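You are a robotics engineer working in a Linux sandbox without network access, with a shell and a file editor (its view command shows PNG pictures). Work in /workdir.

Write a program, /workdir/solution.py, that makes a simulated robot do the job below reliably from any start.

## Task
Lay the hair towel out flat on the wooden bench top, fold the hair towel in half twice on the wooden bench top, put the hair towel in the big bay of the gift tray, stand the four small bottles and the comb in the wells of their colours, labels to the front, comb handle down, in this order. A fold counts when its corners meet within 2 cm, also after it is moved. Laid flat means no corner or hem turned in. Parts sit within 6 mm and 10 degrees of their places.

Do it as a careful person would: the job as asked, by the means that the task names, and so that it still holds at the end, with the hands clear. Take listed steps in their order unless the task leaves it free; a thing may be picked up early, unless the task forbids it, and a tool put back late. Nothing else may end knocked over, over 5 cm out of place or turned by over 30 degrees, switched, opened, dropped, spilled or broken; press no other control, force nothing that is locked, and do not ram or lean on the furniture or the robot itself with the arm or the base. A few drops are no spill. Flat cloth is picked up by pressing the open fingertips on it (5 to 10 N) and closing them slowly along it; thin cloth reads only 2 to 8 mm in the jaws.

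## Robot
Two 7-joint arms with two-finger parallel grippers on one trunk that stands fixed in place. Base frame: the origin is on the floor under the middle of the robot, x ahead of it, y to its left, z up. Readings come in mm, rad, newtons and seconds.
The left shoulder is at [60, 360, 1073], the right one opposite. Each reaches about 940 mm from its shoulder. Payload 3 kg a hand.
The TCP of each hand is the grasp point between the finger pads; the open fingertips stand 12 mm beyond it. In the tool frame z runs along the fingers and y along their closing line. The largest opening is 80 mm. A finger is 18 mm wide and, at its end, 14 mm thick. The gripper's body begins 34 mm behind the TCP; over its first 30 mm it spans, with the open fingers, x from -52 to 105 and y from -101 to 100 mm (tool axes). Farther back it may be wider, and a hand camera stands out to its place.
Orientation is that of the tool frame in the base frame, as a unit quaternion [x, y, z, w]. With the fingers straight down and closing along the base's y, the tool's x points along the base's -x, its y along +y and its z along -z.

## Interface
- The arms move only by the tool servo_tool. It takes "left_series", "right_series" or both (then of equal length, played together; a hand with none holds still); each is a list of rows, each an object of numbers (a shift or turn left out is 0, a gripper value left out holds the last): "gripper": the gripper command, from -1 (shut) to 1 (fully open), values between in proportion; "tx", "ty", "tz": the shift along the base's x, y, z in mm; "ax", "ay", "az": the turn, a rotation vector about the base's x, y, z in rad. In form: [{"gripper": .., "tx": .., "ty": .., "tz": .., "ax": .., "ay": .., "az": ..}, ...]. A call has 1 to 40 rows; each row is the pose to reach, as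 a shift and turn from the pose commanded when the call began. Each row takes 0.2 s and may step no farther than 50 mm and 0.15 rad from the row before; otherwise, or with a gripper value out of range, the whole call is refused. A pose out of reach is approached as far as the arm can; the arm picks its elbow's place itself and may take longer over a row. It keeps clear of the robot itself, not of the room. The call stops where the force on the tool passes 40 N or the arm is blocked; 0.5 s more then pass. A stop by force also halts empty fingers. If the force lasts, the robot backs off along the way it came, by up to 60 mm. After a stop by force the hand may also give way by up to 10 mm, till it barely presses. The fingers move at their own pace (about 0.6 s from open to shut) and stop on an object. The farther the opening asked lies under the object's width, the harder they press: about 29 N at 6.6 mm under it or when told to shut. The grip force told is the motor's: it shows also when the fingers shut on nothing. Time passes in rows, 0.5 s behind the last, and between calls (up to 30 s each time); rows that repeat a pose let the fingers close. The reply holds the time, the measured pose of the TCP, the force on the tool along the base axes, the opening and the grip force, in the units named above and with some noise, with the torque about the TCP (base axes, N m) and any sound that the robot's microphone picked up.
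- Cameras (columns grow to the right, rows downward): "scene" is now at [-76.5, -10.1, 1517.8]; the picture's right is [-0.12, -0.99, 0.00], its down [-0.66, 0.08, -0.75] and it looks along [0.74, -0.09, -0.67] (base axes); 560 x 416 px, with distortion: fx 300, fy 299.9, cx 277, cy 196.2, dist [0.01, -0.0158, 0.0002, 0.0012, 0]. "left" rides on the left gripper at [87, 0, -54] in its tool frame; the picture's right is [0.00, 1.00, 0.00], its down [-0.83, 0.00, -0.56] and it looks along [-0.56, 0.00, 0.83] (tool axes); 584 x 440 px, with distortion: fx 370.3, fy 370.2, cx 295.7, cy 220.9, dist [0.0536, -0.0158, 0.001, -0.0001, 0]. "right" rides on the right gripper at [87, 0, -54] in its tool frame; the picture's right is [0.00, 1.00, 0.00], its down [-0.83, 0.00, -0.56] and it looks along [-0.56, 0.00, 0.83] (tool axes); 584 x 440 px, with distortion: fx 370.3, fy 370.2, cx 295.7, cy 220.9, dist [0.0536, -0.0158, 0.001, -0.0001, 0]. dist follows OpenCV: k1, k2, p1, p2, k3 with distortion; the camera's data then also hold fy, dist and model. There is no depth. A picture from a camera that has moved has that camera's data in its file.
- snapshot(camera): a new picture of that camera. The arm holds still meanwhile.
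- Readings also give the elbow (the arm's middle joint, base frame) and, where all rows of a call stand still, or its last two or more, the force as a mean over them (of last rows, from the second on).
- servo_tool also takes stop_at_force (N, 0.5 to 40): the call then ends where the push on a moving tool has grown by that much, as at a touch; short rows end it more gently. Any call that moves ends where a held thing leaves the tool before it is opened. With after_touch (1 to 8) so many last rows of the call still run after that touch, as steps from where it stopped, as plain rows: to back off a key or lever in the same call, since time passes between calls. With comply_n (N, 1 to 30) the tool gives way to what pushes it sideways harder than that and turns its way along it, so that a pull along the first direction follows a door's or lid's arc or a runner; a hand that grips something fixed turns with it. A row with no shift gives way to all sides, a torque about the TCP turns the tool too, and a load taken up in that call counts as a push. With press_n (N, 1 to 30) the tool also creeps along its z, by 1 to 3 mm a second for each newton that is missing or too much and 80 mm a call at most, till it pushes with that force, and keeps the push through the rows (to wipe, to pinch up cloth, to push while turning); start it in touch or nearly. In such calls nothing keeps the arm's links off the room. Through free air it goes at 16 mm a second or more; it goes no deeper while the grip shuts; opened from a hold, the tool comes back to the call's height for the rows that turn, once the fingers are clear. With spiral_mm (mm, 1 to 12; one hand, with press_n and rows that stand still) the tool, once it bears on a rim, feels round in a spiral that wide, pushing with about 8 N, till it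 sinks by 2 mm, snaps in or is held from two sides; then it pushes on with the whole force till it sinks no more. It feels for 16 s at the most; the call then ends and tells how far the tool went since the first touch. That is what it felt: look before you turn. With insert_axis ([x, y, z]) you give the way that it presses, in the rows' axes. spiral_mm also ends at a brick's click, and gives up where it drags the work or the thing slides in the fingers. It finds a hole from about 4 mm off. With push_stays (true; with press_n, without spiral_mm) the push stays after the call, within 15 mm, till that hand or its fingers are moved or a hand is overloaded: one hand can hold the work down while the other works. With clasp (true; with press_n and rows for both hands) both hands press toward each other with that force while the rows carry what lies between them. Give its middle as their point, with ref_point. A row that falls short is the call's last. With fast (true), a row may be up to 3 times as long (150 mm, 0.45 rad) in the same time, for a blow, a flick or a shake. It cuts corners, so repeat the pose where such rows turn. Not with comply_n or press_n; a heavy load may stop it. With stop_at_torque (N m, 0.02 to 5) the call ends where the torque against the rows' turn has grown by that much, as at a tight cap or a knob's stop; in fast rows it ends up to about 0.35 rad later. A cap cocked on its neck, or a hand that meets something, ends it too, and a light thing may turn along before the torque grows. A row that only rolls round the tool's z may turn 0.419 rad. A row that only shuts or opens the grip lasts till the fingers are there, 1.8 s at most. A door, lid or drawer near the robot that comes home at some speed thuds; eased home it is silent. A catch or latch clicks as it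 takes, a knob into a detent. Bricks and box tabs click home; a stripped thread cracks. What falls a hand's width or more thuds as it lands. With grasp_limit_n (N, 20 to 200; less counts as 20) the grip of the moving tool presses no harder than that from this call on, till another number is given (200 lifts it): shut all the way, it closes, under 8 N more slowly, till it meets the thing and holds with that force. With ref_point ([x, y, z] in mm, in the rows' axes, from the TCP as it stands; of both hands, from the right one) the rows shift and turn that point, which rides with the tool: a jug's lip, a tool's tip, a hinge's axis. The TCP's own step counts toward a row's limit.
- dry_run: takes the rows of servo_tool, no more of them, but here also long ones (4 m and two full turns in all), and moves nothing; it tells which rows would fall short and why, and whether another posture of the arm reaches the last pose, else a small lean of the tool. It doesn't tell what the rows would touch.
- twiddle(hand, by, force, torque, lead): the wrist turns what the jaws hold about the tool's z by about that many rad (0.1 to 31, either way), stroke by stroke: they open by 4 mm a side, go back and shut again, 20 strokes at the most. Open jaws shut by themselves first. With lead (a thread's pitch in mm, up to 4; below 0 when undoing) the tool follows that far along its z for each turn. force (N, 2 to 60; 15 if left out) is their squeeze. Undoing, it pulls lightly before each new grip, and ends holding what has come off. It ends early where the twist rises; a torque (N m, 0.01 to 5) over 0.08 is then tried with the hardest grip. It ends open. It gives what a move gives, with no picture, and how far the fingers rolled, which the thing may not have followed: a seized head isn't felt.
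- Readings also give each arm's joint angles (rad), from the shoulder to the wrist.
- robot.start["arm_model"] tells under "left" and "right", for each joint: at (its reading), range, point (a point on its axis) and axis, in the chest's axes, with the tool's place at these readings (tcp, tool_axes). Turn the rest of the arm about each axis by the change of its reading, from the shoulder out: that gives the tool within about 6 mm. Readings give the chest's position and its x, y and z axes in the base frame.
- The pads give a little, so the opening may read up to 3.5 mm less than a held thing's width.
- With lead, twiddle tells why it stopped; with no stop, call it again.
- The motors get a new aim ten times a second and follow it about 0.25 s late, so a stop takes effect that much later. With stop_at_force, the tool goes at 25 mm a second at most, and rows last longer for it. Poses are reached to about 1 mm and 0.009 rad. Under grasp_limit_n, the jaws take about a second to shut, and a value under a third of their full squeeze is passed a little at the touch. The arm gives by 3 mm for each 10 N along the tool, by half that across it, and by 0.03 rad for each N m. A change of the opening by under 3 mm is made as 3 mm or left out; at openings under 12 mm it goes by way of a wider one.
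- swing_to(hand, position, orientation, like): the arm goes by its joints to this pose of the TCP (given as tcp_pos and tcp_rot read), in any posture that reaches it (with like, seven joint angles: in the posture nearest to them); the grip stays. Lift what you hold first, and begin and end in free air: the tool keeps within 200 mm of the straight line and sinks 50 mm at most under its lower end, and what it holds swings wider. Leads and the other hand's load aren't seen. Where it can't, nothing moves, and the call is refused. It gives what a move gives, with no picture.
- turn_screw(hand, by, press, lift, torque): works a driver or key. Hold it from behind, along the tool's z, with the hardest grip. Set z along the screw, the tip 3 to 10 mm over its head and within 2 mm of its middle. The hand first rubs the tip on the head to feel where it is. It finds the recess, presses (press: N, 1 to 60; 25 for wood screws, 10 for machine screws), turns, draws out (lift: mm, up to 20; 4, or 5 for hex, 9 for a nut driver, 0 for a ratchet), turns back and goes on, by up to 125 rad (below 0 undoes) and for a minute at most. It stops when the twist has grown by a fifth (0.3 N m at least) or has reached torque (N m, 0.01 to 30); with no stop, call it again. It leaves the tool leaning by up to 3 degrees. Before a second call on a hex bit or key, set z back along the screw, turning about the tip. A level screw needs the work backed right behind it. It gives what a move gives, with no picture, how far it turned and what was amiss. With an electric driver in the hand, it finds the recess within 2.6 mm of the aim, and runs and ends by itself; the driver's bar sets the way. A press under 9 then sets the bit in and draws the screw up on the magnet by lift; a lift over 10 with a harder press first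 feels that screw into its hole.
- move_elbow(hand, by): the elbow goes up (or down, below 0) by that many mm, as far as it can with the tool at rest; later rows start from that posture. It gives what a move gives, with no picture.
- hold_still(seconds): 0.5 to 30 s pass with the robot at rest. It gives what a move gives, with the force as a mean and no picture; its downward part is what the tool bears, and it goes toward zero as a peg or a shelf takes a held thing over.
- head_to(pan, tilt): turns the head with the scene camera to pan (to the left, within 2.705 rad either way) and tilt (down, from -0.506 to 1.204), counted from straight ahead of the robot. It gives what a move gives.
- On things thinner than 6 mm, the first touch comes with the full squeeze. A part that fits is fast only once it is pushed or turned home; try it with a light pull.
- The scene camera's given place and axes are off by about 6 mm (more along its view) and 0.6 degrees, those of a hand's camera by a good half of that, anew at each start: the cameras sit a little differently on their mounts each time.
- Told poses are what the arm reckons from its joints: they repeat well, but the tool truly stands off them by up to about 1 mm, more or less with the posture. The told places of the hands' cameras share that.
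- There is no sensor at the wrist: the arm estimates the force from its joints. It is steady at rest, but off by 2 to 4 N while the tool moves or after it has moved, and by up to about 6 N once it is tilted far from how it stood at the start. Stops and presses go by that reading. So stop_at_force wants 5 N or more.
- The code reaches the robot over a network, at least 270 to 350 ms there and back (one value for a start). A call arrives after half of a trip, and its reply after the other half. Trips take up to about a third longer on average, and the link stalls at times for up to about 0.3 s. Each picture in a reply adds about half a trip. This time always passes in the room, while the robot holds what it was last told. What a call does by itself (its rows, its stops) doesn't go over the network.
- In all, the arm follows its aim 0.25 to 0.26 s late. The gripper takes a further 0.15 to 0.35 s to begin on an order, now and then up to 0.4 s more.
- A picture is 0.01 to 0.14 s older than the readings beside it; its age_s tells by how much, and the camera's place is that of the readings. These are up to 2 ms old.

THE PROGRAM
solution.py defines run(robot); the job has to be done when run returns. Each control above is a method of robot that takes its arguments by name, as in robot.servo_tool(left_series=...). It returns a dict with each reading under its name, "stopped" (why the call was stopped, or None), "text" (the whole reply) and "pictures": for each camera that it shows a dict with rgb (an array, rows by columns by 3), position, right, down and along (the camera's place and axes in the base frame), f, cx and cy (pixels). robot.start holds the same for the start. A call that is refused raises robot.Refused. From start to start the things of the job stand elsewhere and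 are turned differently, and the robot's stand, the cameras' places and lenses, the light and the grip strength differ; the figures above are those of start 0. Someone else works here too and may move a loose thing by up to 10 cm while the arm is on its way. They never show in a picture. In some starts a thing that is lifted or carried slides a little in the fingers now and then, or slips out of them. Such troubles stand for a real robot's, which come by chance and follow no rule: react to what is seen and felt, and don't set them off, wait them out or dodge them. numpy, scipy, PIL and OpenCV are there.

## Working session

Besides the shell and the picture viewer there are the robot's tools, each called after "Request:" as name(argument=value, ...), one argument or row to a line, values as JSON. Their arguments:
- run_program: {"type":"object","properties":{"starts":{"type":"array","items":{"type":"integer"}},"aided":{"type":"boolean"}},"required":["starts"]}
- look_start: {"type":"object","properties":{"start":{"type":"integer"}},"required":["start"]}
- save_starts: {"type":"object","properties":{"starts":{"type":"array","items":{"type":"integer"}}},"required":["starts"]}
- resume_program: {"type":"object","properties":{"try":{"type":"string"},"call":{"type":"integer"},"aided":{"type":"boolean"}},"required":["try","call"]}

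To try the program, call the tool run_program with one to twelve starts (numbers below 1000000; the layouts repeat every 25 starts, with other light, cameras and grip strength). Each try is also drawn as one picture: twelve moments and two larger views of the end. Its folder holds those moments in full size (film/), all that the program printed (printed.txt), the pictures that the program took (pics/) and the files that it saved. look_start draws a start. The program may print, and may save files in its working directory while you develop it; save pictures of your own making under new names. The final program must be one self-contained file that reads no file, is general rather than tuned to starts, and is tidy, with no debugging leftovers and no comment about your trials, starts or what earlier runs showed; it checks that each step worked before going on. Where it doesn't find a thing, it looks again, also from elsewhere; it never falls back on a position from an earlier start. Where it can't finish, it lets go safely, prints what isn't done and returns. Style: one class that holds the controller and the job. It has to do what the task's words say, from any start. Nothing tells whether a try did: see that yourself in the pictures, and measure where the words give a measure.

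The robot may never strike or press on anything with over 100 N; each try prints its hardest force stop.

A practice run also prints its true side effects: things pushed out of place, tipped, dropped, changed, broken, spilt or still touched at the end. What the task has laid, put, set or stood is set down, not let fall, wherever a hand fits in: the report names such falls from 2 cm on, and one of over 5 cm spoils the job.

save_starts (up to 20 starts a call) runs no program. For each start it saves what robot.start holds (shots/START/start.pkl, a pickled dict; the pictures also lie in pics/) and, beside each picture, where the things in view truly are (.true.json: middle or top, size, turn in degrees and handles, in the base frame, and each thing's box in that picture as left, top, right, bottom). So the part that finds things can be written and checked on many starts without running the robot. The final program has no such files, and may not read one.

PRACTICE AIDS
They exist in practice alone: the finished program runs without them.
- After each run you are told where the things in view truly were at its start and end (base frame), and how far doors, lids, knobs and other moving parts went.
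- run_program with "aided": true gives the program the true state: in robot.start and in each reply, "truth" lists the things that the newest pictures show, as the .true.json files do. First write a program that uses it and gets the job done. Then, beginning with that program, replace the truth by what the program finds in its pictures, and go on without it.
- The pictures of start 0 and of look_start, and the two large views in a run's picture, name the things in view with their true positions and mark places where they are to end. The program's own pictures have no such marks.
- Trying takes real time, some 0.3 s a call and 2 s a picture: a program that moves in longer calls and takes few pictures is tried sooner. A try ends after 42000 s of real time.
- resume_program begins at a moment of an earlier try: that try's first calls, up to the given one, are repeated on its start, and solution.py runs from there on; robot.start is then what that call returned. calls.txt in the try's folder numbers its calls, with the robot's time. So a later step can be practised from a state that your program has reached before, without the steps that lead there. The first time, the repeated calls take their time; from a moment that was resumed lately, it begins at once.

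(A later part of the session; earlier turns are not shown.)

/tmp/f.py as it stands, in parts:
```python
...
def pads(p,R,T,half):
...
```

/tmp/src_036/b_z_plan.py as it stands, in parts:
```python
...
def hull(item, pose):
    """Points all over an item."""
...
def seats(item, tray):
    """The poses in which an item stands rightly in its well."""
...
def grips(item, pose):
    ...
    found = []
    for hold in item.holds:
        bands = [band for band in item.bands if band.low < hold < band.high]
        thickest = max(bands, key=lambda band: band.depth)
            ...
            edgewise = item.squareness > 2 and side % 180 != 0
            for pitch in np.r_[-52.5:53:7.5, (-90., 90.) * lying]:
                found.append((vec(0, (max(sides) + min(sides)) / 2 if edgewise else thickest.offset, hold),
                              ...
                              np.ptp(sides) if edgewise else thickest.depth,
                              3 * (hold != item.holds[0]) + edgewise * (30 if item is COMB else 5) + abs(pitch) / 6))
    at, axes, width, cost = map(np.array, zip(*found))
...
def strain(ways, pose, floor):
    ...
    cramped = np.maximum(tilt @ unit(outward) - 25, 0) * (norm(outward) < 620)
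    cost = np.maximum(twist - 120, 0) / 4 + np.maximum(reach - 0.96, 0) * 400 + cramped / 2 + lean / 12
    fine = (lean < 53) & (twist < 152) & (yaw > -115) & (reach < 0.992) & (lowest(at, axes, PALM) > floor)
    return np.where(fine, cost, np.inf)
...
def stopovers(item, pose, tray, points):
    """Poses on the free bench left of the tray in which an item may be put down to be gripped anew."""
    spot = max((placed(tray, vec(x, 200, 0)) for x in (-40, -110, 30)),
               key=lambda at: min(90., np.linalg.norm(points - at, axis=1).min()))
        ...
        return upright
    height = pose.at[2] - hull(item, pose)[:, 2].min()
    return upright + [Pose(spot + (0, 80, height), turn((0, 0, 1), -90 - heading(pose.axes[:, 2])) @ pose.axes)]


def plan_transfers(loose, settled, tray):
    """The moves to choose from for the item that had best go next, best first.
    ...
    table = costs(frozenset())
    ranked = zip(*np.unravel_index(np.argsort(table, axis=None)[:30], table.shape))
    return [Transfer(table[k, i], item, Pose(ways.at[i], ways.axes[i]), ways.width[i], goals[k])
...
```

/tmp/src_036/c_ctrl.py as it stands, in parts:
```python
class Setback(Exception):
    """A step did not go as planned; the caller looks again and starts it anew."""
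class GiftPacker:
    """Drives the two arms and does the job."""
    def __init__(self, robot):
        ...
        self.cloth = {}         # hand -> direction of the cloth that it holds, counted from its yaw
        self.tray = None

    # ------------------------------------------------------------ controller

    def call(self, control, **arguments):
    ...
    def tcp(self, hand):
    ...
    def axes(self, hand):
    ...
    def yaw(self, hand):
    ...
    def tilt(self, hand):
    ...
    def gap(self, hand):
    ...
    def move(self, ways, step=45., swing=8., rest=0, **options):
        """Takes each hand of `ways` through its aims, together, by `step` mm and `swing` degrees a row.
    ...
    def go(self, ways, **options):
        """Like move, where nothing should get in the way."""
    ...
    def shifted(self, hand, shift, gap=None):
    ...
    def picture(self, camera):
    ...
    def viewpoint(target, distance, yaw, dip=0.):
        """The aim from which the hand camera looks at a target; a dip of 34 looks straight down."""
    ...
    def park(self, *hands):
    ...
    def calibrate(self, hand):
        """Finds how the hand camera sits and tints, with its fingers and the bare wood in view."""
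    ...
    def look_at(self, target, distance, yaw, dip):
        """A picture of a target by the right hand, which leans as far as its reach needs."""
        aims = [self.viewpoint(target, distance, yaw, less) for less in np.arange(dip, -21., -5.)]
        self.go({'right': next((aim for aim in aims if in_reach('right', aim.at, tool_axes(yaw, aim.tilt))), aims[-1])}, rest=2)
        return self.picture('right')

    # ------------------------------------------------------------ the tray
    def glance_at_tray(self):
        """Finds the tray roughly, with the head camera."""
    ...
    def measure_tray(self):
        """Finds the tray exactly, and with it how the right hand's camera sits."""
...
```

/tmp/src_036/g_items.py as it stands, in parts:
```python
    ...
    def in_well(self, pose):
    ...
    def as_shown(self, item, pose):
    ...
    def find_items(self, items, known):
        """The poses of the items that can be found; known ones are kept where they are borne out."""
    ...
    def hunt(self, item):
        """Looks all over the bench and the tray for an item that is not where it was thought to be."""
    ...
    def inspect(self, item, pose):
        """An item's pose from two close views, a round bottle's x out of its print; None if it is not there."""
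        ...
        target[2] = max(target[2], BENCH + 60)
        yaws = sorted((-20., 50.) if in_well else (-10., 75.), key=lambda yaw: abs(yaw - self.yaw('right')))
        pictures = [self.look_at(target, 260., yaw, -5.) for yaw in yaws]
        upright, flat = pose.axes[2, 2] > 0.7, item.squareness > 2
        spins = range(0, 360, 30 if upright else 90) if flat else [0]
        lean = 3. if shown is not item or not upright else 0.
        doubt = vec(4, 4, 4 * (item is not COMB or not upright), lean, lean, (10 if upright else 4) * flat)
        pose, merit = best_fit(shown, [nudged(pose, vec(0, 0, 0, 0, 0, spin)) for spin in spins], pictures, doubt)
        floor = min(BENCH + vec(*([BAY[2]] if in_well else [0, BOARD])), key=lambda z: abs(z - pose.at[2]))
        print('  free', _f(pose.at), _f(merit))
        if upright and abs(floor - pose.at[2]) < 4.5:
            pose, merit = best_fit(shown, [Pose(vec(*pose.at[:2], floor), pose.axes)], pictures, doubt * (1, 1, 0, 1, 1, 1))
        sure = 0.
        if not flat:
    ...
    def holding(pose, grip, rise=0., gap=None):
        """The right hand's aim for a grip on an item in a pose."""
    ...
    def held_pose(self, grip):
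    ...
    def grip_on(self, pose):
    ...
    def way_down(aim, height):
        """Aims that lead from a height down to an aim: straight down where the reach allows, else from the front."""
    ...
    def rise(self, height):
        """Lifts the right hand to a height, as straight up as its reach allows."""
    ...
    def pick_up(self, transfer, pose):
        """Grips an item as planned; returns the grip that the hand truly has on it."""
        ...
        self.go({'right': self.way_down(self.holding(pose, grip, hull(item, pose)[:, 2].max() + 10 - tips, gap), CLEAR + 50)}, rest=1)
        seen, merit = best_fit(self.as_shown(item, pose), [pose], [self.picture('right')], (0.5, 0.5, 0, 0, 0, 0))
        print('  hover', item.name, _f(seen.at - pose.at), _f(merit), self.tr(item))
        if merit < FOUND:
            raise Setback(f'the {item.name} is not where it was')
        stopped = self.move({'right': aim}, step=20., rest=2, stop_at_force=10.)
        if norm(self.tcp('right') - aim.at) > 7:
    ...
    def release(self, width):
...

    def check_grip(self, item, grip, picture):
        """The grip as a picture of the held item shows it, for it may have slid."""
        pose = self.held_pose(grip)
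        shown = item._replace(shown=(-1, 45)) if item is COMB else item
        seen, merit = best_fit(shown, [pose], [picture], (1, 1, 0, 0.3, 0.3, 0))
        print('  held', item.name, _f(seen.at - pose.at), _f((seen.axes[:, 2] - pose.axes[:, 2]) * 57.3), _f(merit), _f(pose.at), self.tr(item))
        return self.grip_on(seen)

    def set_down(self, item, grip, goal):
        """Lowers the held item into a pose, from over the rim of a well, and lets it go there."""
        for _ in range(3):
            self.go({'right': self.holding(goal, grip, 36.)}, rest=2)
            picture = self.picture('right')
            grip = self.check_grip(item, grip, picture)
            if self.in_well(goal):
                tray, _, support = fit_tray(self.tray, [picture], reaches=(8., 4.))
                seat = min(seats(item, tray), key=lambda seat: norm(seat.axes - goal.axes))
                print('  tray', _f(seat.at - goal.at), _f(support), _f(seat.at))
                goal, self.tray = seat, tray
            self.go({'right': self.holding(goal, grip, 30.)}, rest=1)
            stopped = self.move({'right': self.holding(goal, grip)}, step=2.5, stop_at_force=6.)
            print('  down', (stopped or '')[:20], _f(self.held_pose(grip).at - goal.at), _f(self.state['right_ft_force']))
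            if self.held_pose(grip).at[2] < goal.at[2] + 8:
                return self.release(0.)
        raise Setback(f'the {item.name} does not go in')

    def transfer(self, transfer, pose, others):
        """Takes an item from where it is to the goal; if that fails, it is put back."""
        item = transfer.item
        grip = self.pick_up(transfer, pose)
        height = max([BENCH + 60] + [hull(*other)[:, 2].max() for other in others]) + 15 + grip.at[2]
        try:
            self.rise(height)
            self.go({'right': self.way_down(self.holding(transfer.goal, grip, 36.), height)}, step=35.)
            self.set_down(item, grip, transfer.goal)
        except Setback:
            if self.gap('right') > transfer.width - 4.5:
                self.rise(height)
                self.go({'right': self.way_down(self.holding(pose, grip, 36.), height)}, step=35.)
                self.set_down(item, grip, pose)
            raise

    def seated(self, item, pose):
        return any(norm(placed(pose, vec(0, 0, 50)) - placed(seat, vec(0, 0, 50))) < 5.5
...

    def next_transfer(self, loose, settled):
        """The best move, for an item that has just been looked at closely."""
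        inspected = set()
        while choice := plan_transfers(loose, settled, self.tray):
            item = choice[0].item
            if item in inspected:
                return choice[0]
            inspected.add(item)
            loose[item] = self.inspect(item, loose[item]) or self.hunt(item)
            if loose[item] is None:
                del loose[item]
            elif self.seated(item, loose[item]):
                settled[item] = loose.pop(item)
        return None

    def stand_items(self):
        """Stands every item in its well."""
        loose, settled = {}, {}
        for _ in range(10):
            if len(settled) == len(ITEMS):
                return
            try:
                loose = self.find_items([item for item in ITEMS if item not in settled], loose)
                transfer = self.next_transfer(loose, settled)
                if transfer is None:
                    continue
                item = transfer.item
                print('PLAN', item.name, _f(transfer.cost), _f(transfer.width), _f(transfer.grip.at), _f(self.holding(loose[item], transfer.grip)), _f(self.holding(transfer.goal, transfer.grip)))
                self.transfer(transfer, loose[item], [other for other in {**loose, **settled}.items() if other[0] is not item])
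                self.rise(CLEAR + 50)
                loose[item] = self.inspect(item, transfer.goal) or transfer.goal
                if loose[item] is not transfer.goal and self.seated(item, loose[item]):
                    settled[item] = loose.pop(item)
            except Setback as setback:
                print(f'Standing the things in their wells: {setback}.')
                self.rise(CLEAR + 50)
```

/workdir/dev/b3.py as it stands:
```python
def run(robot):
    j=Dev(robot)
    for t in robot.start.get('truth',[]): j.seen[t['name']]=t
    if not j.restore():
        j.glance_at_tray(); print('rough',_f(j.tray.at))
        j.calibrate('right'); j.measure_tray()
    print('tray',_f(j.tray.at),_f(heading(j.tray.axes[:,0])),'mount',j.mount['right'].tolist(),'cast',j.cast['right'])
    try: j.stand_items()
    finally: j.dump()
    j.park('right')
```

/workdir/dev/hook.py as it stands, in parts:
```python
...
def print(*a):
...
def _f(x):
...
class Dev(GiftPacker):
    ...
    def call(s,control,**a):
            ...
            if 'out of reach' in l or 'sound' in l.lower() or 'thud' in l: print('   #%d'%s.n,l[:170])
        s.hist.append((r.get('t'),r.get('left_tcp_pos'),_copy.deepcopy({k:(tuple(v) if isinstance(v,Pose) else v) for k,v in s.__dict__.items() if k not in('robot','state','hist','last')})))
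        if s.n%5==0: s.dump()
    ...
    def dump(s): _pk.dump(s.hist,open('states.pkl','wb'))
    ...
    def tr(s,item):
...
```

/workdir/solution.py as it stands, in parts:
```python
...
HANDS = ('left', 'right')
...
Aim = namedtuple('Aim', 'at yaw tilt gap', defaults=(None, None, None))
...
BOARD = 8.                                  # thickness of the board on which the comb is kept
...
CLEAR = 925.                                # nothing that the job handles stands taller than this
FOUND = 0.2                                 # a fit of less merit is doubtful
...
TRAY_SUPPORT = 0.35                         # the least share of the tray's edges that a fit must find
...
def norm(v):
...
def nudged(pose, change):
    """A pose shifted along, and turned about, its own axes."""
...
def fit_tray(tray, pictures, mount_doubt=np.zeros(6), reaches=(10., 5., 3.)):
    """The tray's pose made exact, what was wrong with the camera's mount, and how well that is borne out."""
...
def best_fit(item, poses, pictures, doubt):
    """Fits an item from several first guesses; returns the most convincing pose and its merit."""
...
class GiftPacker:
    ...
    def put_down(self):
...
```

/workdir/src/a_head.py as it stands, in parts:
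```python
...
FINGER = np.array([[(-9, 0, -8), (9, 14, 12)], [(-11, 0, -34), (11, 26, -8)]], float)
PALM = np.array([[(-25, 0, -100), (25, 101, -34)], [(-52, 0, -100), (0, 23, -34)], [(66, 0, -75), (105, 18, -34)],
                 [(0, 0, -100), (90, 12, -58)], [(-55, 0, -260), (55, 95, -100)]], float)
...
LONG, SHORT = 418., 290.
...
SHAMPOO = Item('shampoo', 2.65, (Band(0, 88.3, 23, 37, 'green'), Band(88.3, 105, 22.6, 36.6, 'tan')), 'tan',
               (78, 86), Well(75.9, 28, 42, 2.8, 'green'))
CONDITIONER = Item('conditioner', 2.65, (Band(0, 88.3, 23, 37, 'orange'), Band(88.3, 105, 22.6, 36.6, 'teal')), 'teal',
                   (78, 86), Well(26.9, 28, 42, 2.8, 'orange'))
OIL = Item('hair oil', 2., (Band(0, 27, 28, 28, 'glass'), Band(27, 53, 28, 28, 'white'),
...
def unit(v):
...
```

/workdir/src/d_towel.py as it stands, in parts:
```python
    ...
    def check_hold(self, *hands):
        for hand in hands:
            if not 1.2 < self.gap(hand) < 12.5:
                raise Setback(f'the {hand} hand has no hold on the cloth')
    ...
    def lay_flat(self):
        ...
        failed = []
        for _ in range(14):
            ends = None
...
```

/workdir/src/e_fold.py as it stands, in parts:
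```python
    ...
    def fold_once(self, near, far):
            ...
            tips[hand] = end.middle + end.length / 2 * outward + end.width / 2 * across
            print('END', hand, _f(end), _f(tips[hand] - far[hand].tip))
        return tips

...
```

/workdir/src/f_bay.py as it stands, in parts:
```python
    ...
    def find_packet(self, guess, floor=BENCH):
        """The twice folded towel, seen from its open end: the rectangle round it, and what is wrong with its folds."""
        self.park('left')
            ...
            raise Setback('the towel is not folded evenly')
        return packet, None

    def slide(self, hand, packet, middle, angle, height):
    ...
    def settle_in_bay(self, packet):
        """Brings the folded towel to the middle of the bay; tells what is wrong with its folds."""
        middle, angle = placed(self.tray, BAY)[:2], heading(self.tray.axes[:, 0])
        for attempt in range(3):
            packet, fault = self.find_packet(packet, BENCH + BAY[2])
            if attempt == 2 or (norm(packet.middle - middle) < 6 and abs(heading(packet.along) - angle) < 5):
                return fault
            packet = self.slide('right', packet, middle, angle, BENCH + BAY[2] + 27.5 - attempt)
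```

```bash
cd /workdir; python3 - <<'E'
def sub(path, *pairs):
    s=open(path).read()
    for a,b in pairs:
        assert s.count(a)==1,(path,a,s.count(a))
        s=s.replace(a,b)
    open(path,'w').write(s)
open('dev/sub.py','w').write('''def sub(path, *pairs):
    path='/workdir/src/'+path
    s=open(path).read()
    for a,b in pairs:
        assert s.count(a)==1,(path,a,s.count(a))
        s=s.replace(a,b)
    open(path,'w').write(s)
''')
sub('src/d_towel.py',("if not 1.2 < self.gap(hand) < 12.5:","if not 1.2 < self.gap(hand) < 30:"),("for _ in range(14):","for _ in range(30):"))
sub('src/e_fold.py',("            print('END', hand, _f(end), _f(tips[hand] - far[hand].tip))\n",""))
sub('src/f_bay.py',
 ("the rectangle round it, and what is wrong with its folds.","the rectangle round it, and how far apart its corners lie."),
 ("        return packet, None\n","        return packet, max(fold_error(picture, ring, packet, floor + 20), packet.length - LONG / 2 + 2)\n"),
 ("tells what is wrong with its folds.","tells how far apart its corners lie."),
 ("packet, fault = self.find_packet(packet, BENCH + BAY[2])","packet, error = self.find_packet(packet, BENCH + BAY[2])"),
 ("                return fault\n","                return error\n"))
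open('src/f_bay.py','a').write('''
    def pack_towel(self):
        """Lays the towel out, folds it twice and puts it in the bay, from the start again where a fold is off."""
        for limit in (15., 15., 16., 17., 18., 18., 20., np.inf, np.inf):
            try:
                packet, error = self.find_packet(self.fold_twice(self.fold_once(*self.lay_flat())))
                if error > limit:
                    raise Setback('the corners do not meet')
                packet = self.bring_to_edge(packet)
                self.measure_tray()
                packet = self.lay_in_bay(packet)
                self.measure_tray()
                error = self.settle_in_bay(packet)
                if error > max(limit, 18.5):
                    raise Setback('the corners have moved apart')
                if error > 20:
                    print('Not done: the corners of the towel may be more than 2 cm apart.')
                return
            except Setback as setback:
                print(f'Folding the towel: {setback}.')
        raise Setback('the towel is not folded and in the bay')
''')
sub('src/a_head.py',("[(66, 0, -75), (105, 18, -34)]","[(66, 0, -75), (105, 18, -41)]"))
sub('src/c_ctrl.py',('''        """A picture of a target by the right hand, which leans as far as its reach needs."""
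        aims = [self.viewpoint(target, distance, yaw, less) for less in np.arange(dip, -21., -5.)]
        self.go({'right': next((aim for aim in aims if in_reach('right', aim.at, tool_axes(yaw, aim.tilt))), aims[-1])}, rest=2)
        return self.picture('right')
''','''        """A picture of a target by the right hand, which leans, turns and stays back as far as its reach needs."""
        outward = (target - SHOULDER['right'])[:2]
        aims = (self.viewpoint(target - vec(*(back * unit(outward)), 0), distance, yaw + part * (heading(outward) - yaw), less)
                for back in range(0, 500, 40) for part in (0., 0.25, 0.5, 0.75, 1.) for less in np.arange(dip, -21., -5.))
        aim = next((aim for aim in aims if in_reach('right', aim.at, tool_axes(aim.yaw, aim.tilt))), None)
        if aim is None:
            raise Setback(f'the hand camera cannot be brought to see {np.round(target)}')
        self.go({'right': aim}, rest=2)
        return self.picture('right')
'''))
E
cat > /tmp/u.py <<'E'
import sys; sys.path.insert(0,'/workdir/dev')
from lib import *
def lie(item,x,y,h,spin):
    axis=vec(*direction(h),0)
    R=Rotation.from_rotvec(np.cross((0,0,1),axis)*np.pi/2).as_matrix()@turn((0,0,1),h+spin)
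    p=Pose(vec(x,y,0)-axis*45,R); return Pose(p.at+(0,0,BENCH-hull(item,p)[:,2].min()),R)
for ty in (-140,-240,-340):
  tray=standing((705,ty,780),0)
  for item in ITEMS:
    out=[]
    for h in range(0,360,45):
      for spin in ((0,180) if item.squareness>2 else (0,)):
        pose=lie(item,665,ty+230,h,spin)
        c=plan_transfers({item:pose},{},tray)
        out.append('%4s'%('--' if not c else '%d%s'%(c[0].cost,'L' if c[0].goal.axes[2,2]<.7 else 'w' if c[0].goal.at[0]>820 else 's')))
    print(ty,item.name[:7],' '.join(out))
E
time python3 /tmp/u.py
```

```text
-140 serum 155L 184L   --  64s  64s 168L 155L 155L
-140 hair oi 170L 179L   --  60s  60s 166L 166L 151L
-140 shampoo 170L 170L 191L 191L   --   --  73s  73s  86s  73s 179L 179L 179L 179L 167L 167L
-140 conditi 168L 168L 189L 189L   --   --  71s  71s  77s  71s 177L 177L 177L 177L 165L 165L
-140 comb   --   --   --   --   --   --  60w  61w  60w  61w 195L 192L 191L 192L 191L 191L
-240 serum 153L 161L   --  61s  61s 153L 153L 153L
-240 hair oi 151L 158L   --  59s  59s 151L 151L 151L
-240 shampoo 163L 163L 171L 171L   --   --  69s  69s  70s  69s 163L 163L 163L 163L 163L 163L
-240 conditi 161L 161L 168L 168L   --   --  67s  67s  67s  67s 161L 161L 161L 161L 161L 161L
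-240 comb 190L 190L 197L 197L   --   --  64w  68w  64w  68w 190L 190L 190L 190L 190L 190L
-340 serum 153L   --  61s  61s  63s 153L 153L 153L
-340 hair oi 149L   --  57s  57s  59s 149L 149L 149L
-340 shampoo 157L 157L   --   --  63s  66s  63s  66s  64s  64s 157L 157L 157L 157L 157L 157L
-340 conditi 156L 156L   --   --  61s  65s  61s  65s  63s  63s 156L 156L 156L 156L 156L 156L
-340 comb 190L 190L   --   --  72w  68w  72w  68w  73w  70w 190L 190L 190L 190L 190L 190L
real	0m11.300s
user	0m10.863s
sys	0m0.636s
```

```bash
cd /workdir; grep -h hover runs/03[3-6]*/log.txt | awk '{for(i=1;i<=NF;i++) if($i=="|") print $(i-1), $2}' | sort -n | head -40 | tr '\n' ';'; echo; grep -h hover runs/035_start108/log.txt | cut -c1-100
```

```text
0.01 hair;0.02 comb;0.05 comb;0.05 comb;0.09 conditioner;0.10 conditioner;0.10 conditioner;0.10 conditioner;0.11 conditioner;0.11 conditioner;0.12 conditioner;0.12 conditioner;0.21 comb;0.23 comb;0.28 hair;0.30 hair;0.31 comb;0.33 comb;0.34 hair;0.37 hair;0.38 hair;0.38 hair;0.39 hair;0.39 serum;0.40 shampoo;0.41 comb;0.41 hair;0.42 comb;0.42 comb;0.42 serum;0.42 shampoo;0.43 comb;0.43 comb;0.43 shampoo;0.43 shampoo;0.44 comb;0.44 hair;0.44 hair;0.45 comb;0.45 hair;
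  hover hair oil [0.4, 0.4, 0.0] 0.37 | T [589.0, -618.0] z780.0 y5.0 t0
  hover shampoo [0.9, 0.3, 0.0] 0.48 | T [715.0, -447.0] z780.0 y54.0 t0
  hover conditioner [-0.0, -0.6, 0.0] 0.11 | T [628.0, -495.0] z788.0 y-105.0 t0
  hover conditioner [-0.4, -0.2, 0.0] 0.11 | T [628.0, -495.0] z788.0 y-105.0 t0
  hover conditioner [-0.3, -0.1, 0.0] 0.10 | T [628.0, -495.0] z788.0 y-105.0 t0
  hover conditioner [-0.2, -0.2, 0.0] 0.12 | T [628.0, -495.0] z788.0 y-105.0 t0
  hover conditioner [-0.1, -0.1, 0.0] 0.10 | T [628.0, -495.0] z788.0 y-105.0 t0
  hover conditioner [-0.3, -0.4, 0.0] 0.10 | T [628.0, -495.0] z788.0 y-105.0 t0
  hover conditioner [-0.5, 0.0, 0.0] 0.09 | T [628.0, -495.0] z788.0 y-105.0 t0
  hover conditioner [-0.3, -0.3, 0.0] 0.12 | T [628.0, -495.0] z788.0 y-105.0 t0
```

```bash
cd /workdir; python3 - <<'E'
import sys; sys.path.insert(0,'dev')
from sub import sub
sub('b_z_plan.py',
("    for hold in item.holds:\n","    for hold in item.holds + (45,) * lying:\n"),
("(-90., 90.) * lying]","(-90., -60., 60., 90.) * lying]"),
("cramped / 2 + lean / 12\n    fine = (lean < 53)","cramped / 2 + np.maximum(lean / 12, lean - 50)\n    fine = (lean < 62)"),
('''    height = pose.at[2] - hull(item, pose)[:, 2].min()
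    return upright + [Pose(spot + (0, 80, height), turn((0, 0, 1), -90 - heading(pose.axes[:, 2])) @ pose.axes)]
''','''    spin = heading(pose.axes[2])
    spin = 90 * round(spin / 90) if item.squareness > 2 else spin
    level = turn((0, 1, 0), 90) @ turn((0, 0, 1), 180 - spin)
    height = -hull(item, Pose(np.zeros(3), level))[:, 2].min()
    return upright + [Pose(spot + vec(*(-45 * direction(angle)), height), turn((0, 0, 1), angle) @ level) for angle in (150, 180)]
'''),
("axis=None)[:30]","axis=None)[:80]"))
sub('b_z_plan.py',("placed(tray, vec(x, 200, 0))","placed(tray, vec(x, 215, 0))"))
E
cat > /tmp/u2.py <<'E'
import sys; sys.path.insert(0,'/workdir/dev')
from lib import *
exec(open('/tmp/u.py').read().split('for ty in')[0])
rng=np.random.default_rng(0)
for item in ITEMS:
  bad=[];n=0;kinds={}
  while n<40:
    ty=rng.choice([-140,-240,-340]); tray=standing((705,ty,780),0)
    x,y,h,spin=rng.uniform(560,800),ty-rng.uniform(130,400),rng.uniform(0,360),rng.choice([0,180])
    pose=lie(item,x,y,h,spin)
    if hull(item,pose)[:,1].max()>ty-108: continue
    n+=1
    c=plan_transfers({item:pose},{o:seats(o,tray)[0] for o in ITEMS if o is not item and o is not COMB},tray)
    k='--' if not c else 'L' if c[0].goal.axes[2,2]<.7 else 'w' if c[0].goal.at[0]>820 else 's'
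    kinds[k]=kinds.get(k,0)+1
    if not c: bad.append((int(ty),int(x),int(y-ty),int(h)))
  print(item.name,kinds,bad)
E
time python3 /tmp/u.py | cut -c1-110; time python3 /tmp/u2.py
```

```text
-140 serum 155L 162L 160L  64s  64s 158L 155L 155L
-140 hair oi 158L 161L 151L  60s  60s 154L 154L 151L
-140 shampoo 170L 170L 174L 174L 167L 167L  73s  73s  86s  73s 167L 167L 167L 167L 167L 167L
-140 conditi 168L 168L 172L 172L 165L 165L  71s  71s  77s  71s 165L 165L 165L 165L 165L 165L
-140 comb 194L 194L   --   -- 202L 194L  60w  61w  60w  61w 191L 191L 191L 191L 191L 191L
-240 serum 153L 153L  73s  61s  61s 153L 153L 153L
-240 hair oi 151L 151L 151L  59s  59s 151L 151L 151L
-240 shampoo 163L 163L 163L 163L  84s  84s  69s  69s  70s  69s 163L 163L 163L 163L 163L 163L
-240 conditi 161L 161L 161L 161L  82s  82s  67s  67s  67s  67s 161L 161L 161L 161L 161L 161L
-240 comb 190L 190L 190L 190L 190L 190L  64w  68w  64w  68w 190L 190L 190L 190L 190L 190L
-340 serum 153L 153L  61s  61s  63s 153L 153L 153L
-340 hair oi 149L 149L  57s  57s  59s 149L 149L 149L
-340 shampoo 157L 157L 157L 157L  63s  66s  63s  66s  64s  64s 157L 157L 157L 157L 157L 157L
-340 conditi 156L 156L 156L 156L  61s  64s  61s  64s  63s  63s 156L 156L 156L 156L 156L 156L
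-340 comb 190L 190L 190L 190L  72w  68w  72w  68w  73w  70w 190L 190L 190L 190L 190L 190L
serum {'--': 2, 's': 19, 'L': 19} [(-340, 624, -141, 5), (-340, 767, -394, 344)]
hair oil {'L': 22, 's': 17, '--': 1} [(-340, 590, -149, 25)]
shampoo {'--': 15, 'L': 15, 's': 10} [(-140, 565, -174, 318), (-140, 693, -190, 200), (-140, 776, -222, 86), (-140, 564, -286, 68), (-140, 644, -270, 153), (-340, 785, -155, 1), (-140, 773, -300, 128), (-140, 614, -339, 61), (-140, 688, -311, 273), (-140, 761, -261, 171), (-140, 648, -285, 202), (-140, 653, -174, 315), (-140, 705, -181, 42), (-140, 702, -221, 109), (-140, 706, -294, 137)]
conditioner {'s': 18, 'L': 22} []
comb {'L': 25, '--': 1, 'w': 14} [(-340, 567, -147, 10)]
real	0m12.635s
user	0m11.967s
sys	0m0.868s

real	0m30.419s
user	0m27.815s
sys	0m2.800s
```

```bash
cd /workdir; python3 - <<'E'
import sys; sys.path.insert(0,'dev')
from sub import sub
sub('b_z_plan.py',
("    for hold in item.holds + (45,) * lying:\n","    for rank, hold in enumerate(item.holds + (45,) * lying):\n"),
("3 * (hold != item.holds[0])","3 * rank ** 2"))
sub('a_head.py',("(78, 86), Well(75.9","(78, 86, 96), Well(75.9"),("(78, 86), Well(26.9","(78, 86, 96), Well(26.9"))
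E
cat > /tmp/u3.py <<'E'
import sys; sys.path.insert(0,'/workdir/dev')
from lib import *
for ty in (-100,-140,-190,-240,-340,-400):
  for dx in (0,20):
    tray=standing((705+dx,ty,780),0); out=[]
    for item in ITEMS:
        c=plan_transfers({item:standing((665,ty+215,780),180)},{o:seats(o,tray)[0] for o in ITEMS if o is not item and o is not COMB},tray)
        out.append('--' if not c else '%s %d h%d %s'%(item.name[:5],c[0].cost,c[0].grip.at[2],np.round(np.hstack(GiftPacker.holding(c[0].goal,c[0].grip)[1:3])).astype(int)))
    print(ty,dx,' | '.join(out))
E
python3 /tmp/u3.py
```

```text
-100 0 serum 6 h64 [75  4 14] | hair  11 h79 [75  4 14] | -- | -- | comb 5 h124 [0 7 0]
-100 20 serum 12 h85 [60 11 19] | hair  21 h79 [75  6 22] | -- | -- | comb 8 h124 [ 0 15  0]
-140 0 serum 4 h64 [75  2  7] | hair  8 h79 [75  4 14] | -- | condi 19 h86 [90  0 15] | comb 5 h124 [0 7 0]
-140 20 serum 9 h85 [60  8 13] | hair  17 h79 [75  6 22] | -- | -- | comb 6 h112 [180   7   0]
-190 0 serum 2 h64 [75  2  7] | hair  5 h79 [75  2  7] | shamp 24 h86 [90  0 15] | condi 10 h78 [90  0  7] | comb 4 h112 [180   0   0]
-190 20 serum 9 h85 [60  8 13] | hair  13 h79 [75  4 14] | -- | -- | comb 6 h124 [0 7 0]
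-240 0 serum 2 h64 [90  0  7] | hair  5 h79 [90  0  7] | shamp 13 h78 [90  0  0] | condi 5 h78 [90  0  7] | comb 4 h112 [0 0 0]
-240 20 serum 8 h85 [60  4  6] | hair  10 h79 [75  4 14] | -- | condi 20 h86 [90  0 15] | comb 5 h124 [0 7 0]
-340 0 serum 2 h64 [90  0  7] | hair  5 h79 [90  0  7] | shamp 3 h78 [90  0  0] | condi 2 h78 [90  0  7] | comb 5 h124 [0 7 0]
-340 20 serum 7 h85 [-60   4  -6] | hair  10 h79 [60  4  6] | shamp 14 h78 [90  0  0] | condi 11 h78 [90  0  7] | comb 5 h124 [0 7 0]
-400 0 serum 2 h64 [75  2  7] | hair  5 h79 [75  2  7] | shamp 2 h78 [90  0  0] | condi 2 h78 [90  0  7] | comb 5 h124 [0 7 0]
-400 20 serum 8 h85 [-60   8 -13] | hair  12 h79 [60  4  6] | shamp 11 h78 [90  0  0] | condi 12 h78 [90  0  7] | comb 8 h124 [ 0 15  0]
```

```bash
cd /workdir; python3 - <<'E'
import sys; sys.path.insert(0,'dev')
from sub import sub
sub('g_items.py',
('''        yaws = sorted((-20., 50.) if in_well else (-10., 75.), key=lambda yaw: abs(yaw - self.yaw('right')))
        pictures = [self.look_at(target, 260., yaw, -5.) for yaw in yaws]
        upright, flat = pose.axes[2, 2] > 0.7, item.squareness > 2
        spins = range(0, 360, 30 if upright else 90) if flat else [0]
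        lean = 3. if shown is not item or not upright else 0.
        doubt = vec(4, 4, 4 * (item is not COMB or not upright), lean, lean, (10 if upright else 4) * flat)
        pose, merit = best_fit(shown, [nudged(pose, vec(0, 0, 0, 0, 0, spin)) for spin in spins], pictures, doubt)
        floor = min(BENCH + vec(*([BAY[2]] if in_well else [0, BOARD])), key=lambda z: abs(z - pose.at[2]))
        print('  free', _f(pose.at), _f(merit))
        if upright and abs(floor - pose.at[2]) < 4.5:
            pose, merit = best_fit(shown, [Pose(vec(*pose.at[:2], floor), pose.axes)], pictures, doubt * (1, 1, 0, 1, 1, 1))
''','''        yaws = sorted((-10., 75.) if shown is item else (-30., 45.), key=lambda yaw: abs(yaw - self.yaw('right')))
        pictures = [self.look_at(target, 260., yaw, -5.) for yaw in yaws]
        upright, flat = pose.axes[2, 2] > 0.7, item.squareness > 2
        spins = range(0, 360, 30 if upright else 90) if flat else [0]
        doubt = vec(4, 4, 4 * (item is not COMB), 0, 0, 10 * flat) if upright else vec(4, 4, 4, 3, 3, 4 * flat)
        pose, merit = best_fit(shown, [nudged(pose, vec(0, 0, 0, 0, 0, spin)) for spin in spins], pictures, doubt)
        floor = min(BENCH + vec(*([BAY[2]] if in_well else [0, BOARD])), key=lambda z: abs(z - pose.at[2]))
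        if upright and abs(floor - pose.at[2]) < 4.5:
            lean = 3. * (shown is not item)
            pose, merit = best_fit(shown, [Pose(vec(*pose.at[:2], floor), pose.axes)], pictures, (4, 4, 0, lean, lean, 5 * flat))
'''),
('''        seen, merit = best_fit(self.as_shown(item, pose), [pose], [self.picture('right')], (0.5, 0.5, 0, 0, 0, 0))
''','''        seen, merit = best_fit(self.as_shown(item, pose), [pose], [self.picture('right')], 1.5 * (np.abs(np.r_[pose.axes[2], 1, 1, 1]) < 0.7))
'''),
('''        if merit < FOUND:
            raise Setback(f'the {item.name} is not where it was')
''','''        if merit < FOUND / (1 + 2 * len(self.failed[item])) or (merit > FOUND and norm(seen.at - pose.at) > 4.5):
            raise Setback(f'the {item.name} is not where it was')
'''))
s=open('src/g_items.py').read()
a=s.index('    def check_grip'); b=s.index('    def seated')
s=s[:a]+'''    def check_grip(self, item, grip, picture):
        """The grip as a picture of the held item shows it, for it may have slid or swung between the pads."""
        pose, axes = self.held_pose(grip), self.axes('right')
        shown = item._replace(shown=(-1, 45)) if item is COMB else item
        seen, merit = best_fit(shown, [pose], [picture], (1, 1, 0, 0.3, 0.3, 0))
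        swings = [turn(axes[:, 1], angle) for angle in range(-15, 16, 5)]
        slid, rival = best_fit(shown, [Pose(self.tcp('right') + swing @ (pose.at - self.tcp('right') - (0, 0, drop)), swing @ pose.axes)
                                       for swing in swings for drop in (0, 5, 10)], [picture], (0.5, 0.5, 1.5, 0.7, 0.7, 0))
        print('  held', item.name, _f(seen.at - pose.at), _f((seen.axes[:, 2] - pose.axes[:, 2]) * 57.3), _f(merit), 'slid', _f(slid.at - pose.at),
              _f((slid.axes[:, 2] - pose.axes[:, 2]) * 57.3), _f(rival), _f(pose.at), _f(self.gap('right')), self.tr(item))
        if rival > 1.3 * merit and rival > FOUND:
            return self.grip_on(slid)
        return self.grip_on(seen) if merit > FOUND else grip

    def set_down(self, item, grip, goal):
        """Lowers the held item into a pose, from over the rim of a well, and lets it go there."""
        for attempt in range(4):
            self.move({'right': self.holding(goal, grip, 36.)}, step=5., rest=2, stop_at_force=8.)
            picture = self.picture('right')
            believed = self.holding(goal, grip).at
            grip = self.check_grip(item, grip, picture)
            if self.in_well(goal):
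                tray, _, support = fit_tray(self.tray, [picture], reaches=(8., 4.))
                seat = min(seats(item, tray), key=lambda seat: norm(seat.axes - goal.axes))
                print('  tray', _f(seat.at - goal.at), _f(support), _f(seat.at))
                if support < TRAY_SUPPORT / 2:
                    raise Setback('the wells are not where they were')
                goal = seat
            # One picture is about as good as what was known before, so a small difference is split.
            aim = self.holding(goal, grip)
            if attempt == 0 and norm(aim.at - believed) < 4:
                aim = aim._replace(at=(aim.at + believed) / 2)
            self.go({'right': aim._replace(at=aim.at + (0, 0, 30))}, rest=1)
            stopped = self.move({'right': aim._replace(at=aim.at - (0, 0, 1))}, step=2.5, stop_at_force=6.)
            print('  down', (stopped or '')[:20], _f(self.held_pose(grip).at - goal.at), _f(self.state['right_ft_force']))
            if self.gap('right') < 2:
                raise Setback(f'the {item.name} slipped from the fingers')
            if self.held_pose(grip).at[2] < goal.at[2] + 8:
                return self.release(0.)
        raise Setback(f'the {item.name} does not go in')

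    def carry(self, item, grip, goal, height):
        """Takes the held item to a pose, passing over the other things at a height."""
        self.rise(height)
        self.go({'right': self.way_down(self.holding(goal, grip, 55.), height)}, step=35.)
        self.set_down(item, grip, goal)

    def transfer(self, transfer, pose, others):
        """Takes an item from where it is to the goal; if that fails, it is put back."""
        grip = self.pick_up(transfer, pose)
        height = max([BENCH + 60] + [hull(*other)[:, 2].max() for other in others]) + 20 + max(grip.at[2], 60.)
        try:
            self.carry(transfer.item, grip, transfer.goal, height)
        except Setback:
            if self.gap('right') > transfer.width - 4.5:
                self.carry(transfer.item, grip, pose, height)
            raise

'''+s[b:]
a=s.index('    def next_transfer')
s=s[:a]+'''    def next_transfer(self, loose, settled):
        """The best move, for an item that has just been looked at closely; grips that failed count against it."""
        inspected = set()
        while choice := plan_transfers(loose, settled, self.tray):
            item = choice[0].item
            if item in inspected:
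                return min(choice, key=lambda transfer: transfer.cost + 8 * sum(
                    norm(transfer.grip.axes - grip.axes) < 0.5 for grip in self.failed[item]) ** 2)
            inspected.add(item)
            loose[item] = self.inspect(item, loose[item]) or self.hunt(item)
            if loose[item] is None:
                del loose[item]
            elif self.seated(item, loose[item]):
                settled[item] = loose.pop(item)
        return None

    def stand_items(self):
        """Stands every item in its well."""
        loose, idle = {}, 0
        for _ in range(24):
            if len(self.settled) == len(ITEMS) or idle == 3:
                return
            transfer = None
            try:
                loose = self.find_items([item for item in ITEMS if item not in self.settled], loose)
                transfer = self.next_transfer(loose, self.settled)
                if transfer is None:
                    idle += 1
                    continue
                item = transfer.item
                print('PLAN', item.name, _f(transfer.cost), _f(transfer.width), _f(transfer.grip.at), _f(self.holding(loose[item], transfer.grip)), _f(self.holding(transfer.goal, transfer.grip)))
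                self.transfer(transfer, loose[item], [other for other in {**loose, **self.settled}.items() if other[0] is not item])
                self.rise(CLEAR + 50)
                loose[item] = self.inspect(item, transfer.goal) or transfer.goal
                if loose[item] is not transfer.goal and self.seated(item, loose[item]):
                    self.settled[item] = loose.pop(item)
            except Setback as setback:
                print(f'Standing the things in their wells: {setback}.')
                if transfer:
                    self.failed[transfer.item].append(transfer.grip)
                self.withdraw()
                self.measure_tray()
'''
open('src/g_items.py','w').write(s)
open('src/h_job.py','w').write('''
    # ------------------------------------------------------------ the whole job

    def withdraw(self):
        """Lifts the right hand off the things, after lowering whatever it still holds until that rests."""
        if self.state['right_grip_force'] > 5 and self.gap('right') > 2:
            self.move({'right': self.shifted('right', vec(0, 0, BENCH + 15 - self.tcp('right')[2]))}, step=5., stop_at_force=6.)
            self.release(0.)
        here = Aim(self.tcp('right'), self.yaw('right'), self.tilt('right'))
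        self.move({'right': self.way_down(here, CLEAR + 50)[-2::-1]}, step=30.)

    def prepare(self):
        """Finds the tray, and how the hands' cameras sit."""
        self.glance_at_tray()
        self.calibrate('right')
        self.measure_tray()
        self.park('right')
        self.calibrate('left')

    def run(self):
        """Does the job, and tells what is left undone."""
        packed = False
        try:
            self.prepare()
            self.pack_towel()
            packed = True
            self.stand_items()
        except Setback as setback:
            print(f'Giving up: {setback}.')
        try:
            self.put_down() if self.cloth else self.withdraw()
            self.park(*HANDS)
        except Setback as setback:
            print(f'Clearing the hands: {setback}.')
        undone = ['the towel is not folded and in the bay'] * (not packed)
        undone += [f'the {item.name} is not in its well' for item in ITEMS if item not in self.settled]
        print(f"Not done: {', '.join(undone)}." if undone else 'Done.')
''')
sub('c_ctrl.py',("        self.tray = None\n","        self.tray = None\n        self.settled = {}       # item -> its pose in its well\n        self.failed = {item: [] for item in ITEMS}      # the grips with which an item did not get there\n"))
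E
cat > dev/full.py <<'E'
def run(robot):
    j=Dev(robot)
    for t in robot.start.get('truth',[]): j.seen[t['name']]=t
    try: j.run()
    finally: j.dump()
E
sed -i "s/('robot','state','hist','last')/('robot','state','hist','last','settled','failed')/" dev/hook.py
sh dev/mk.sh dev/b3.py; grep -n "def run" solution.py
```

```text
1599:    def run(self):
1694:def run(robot):
```

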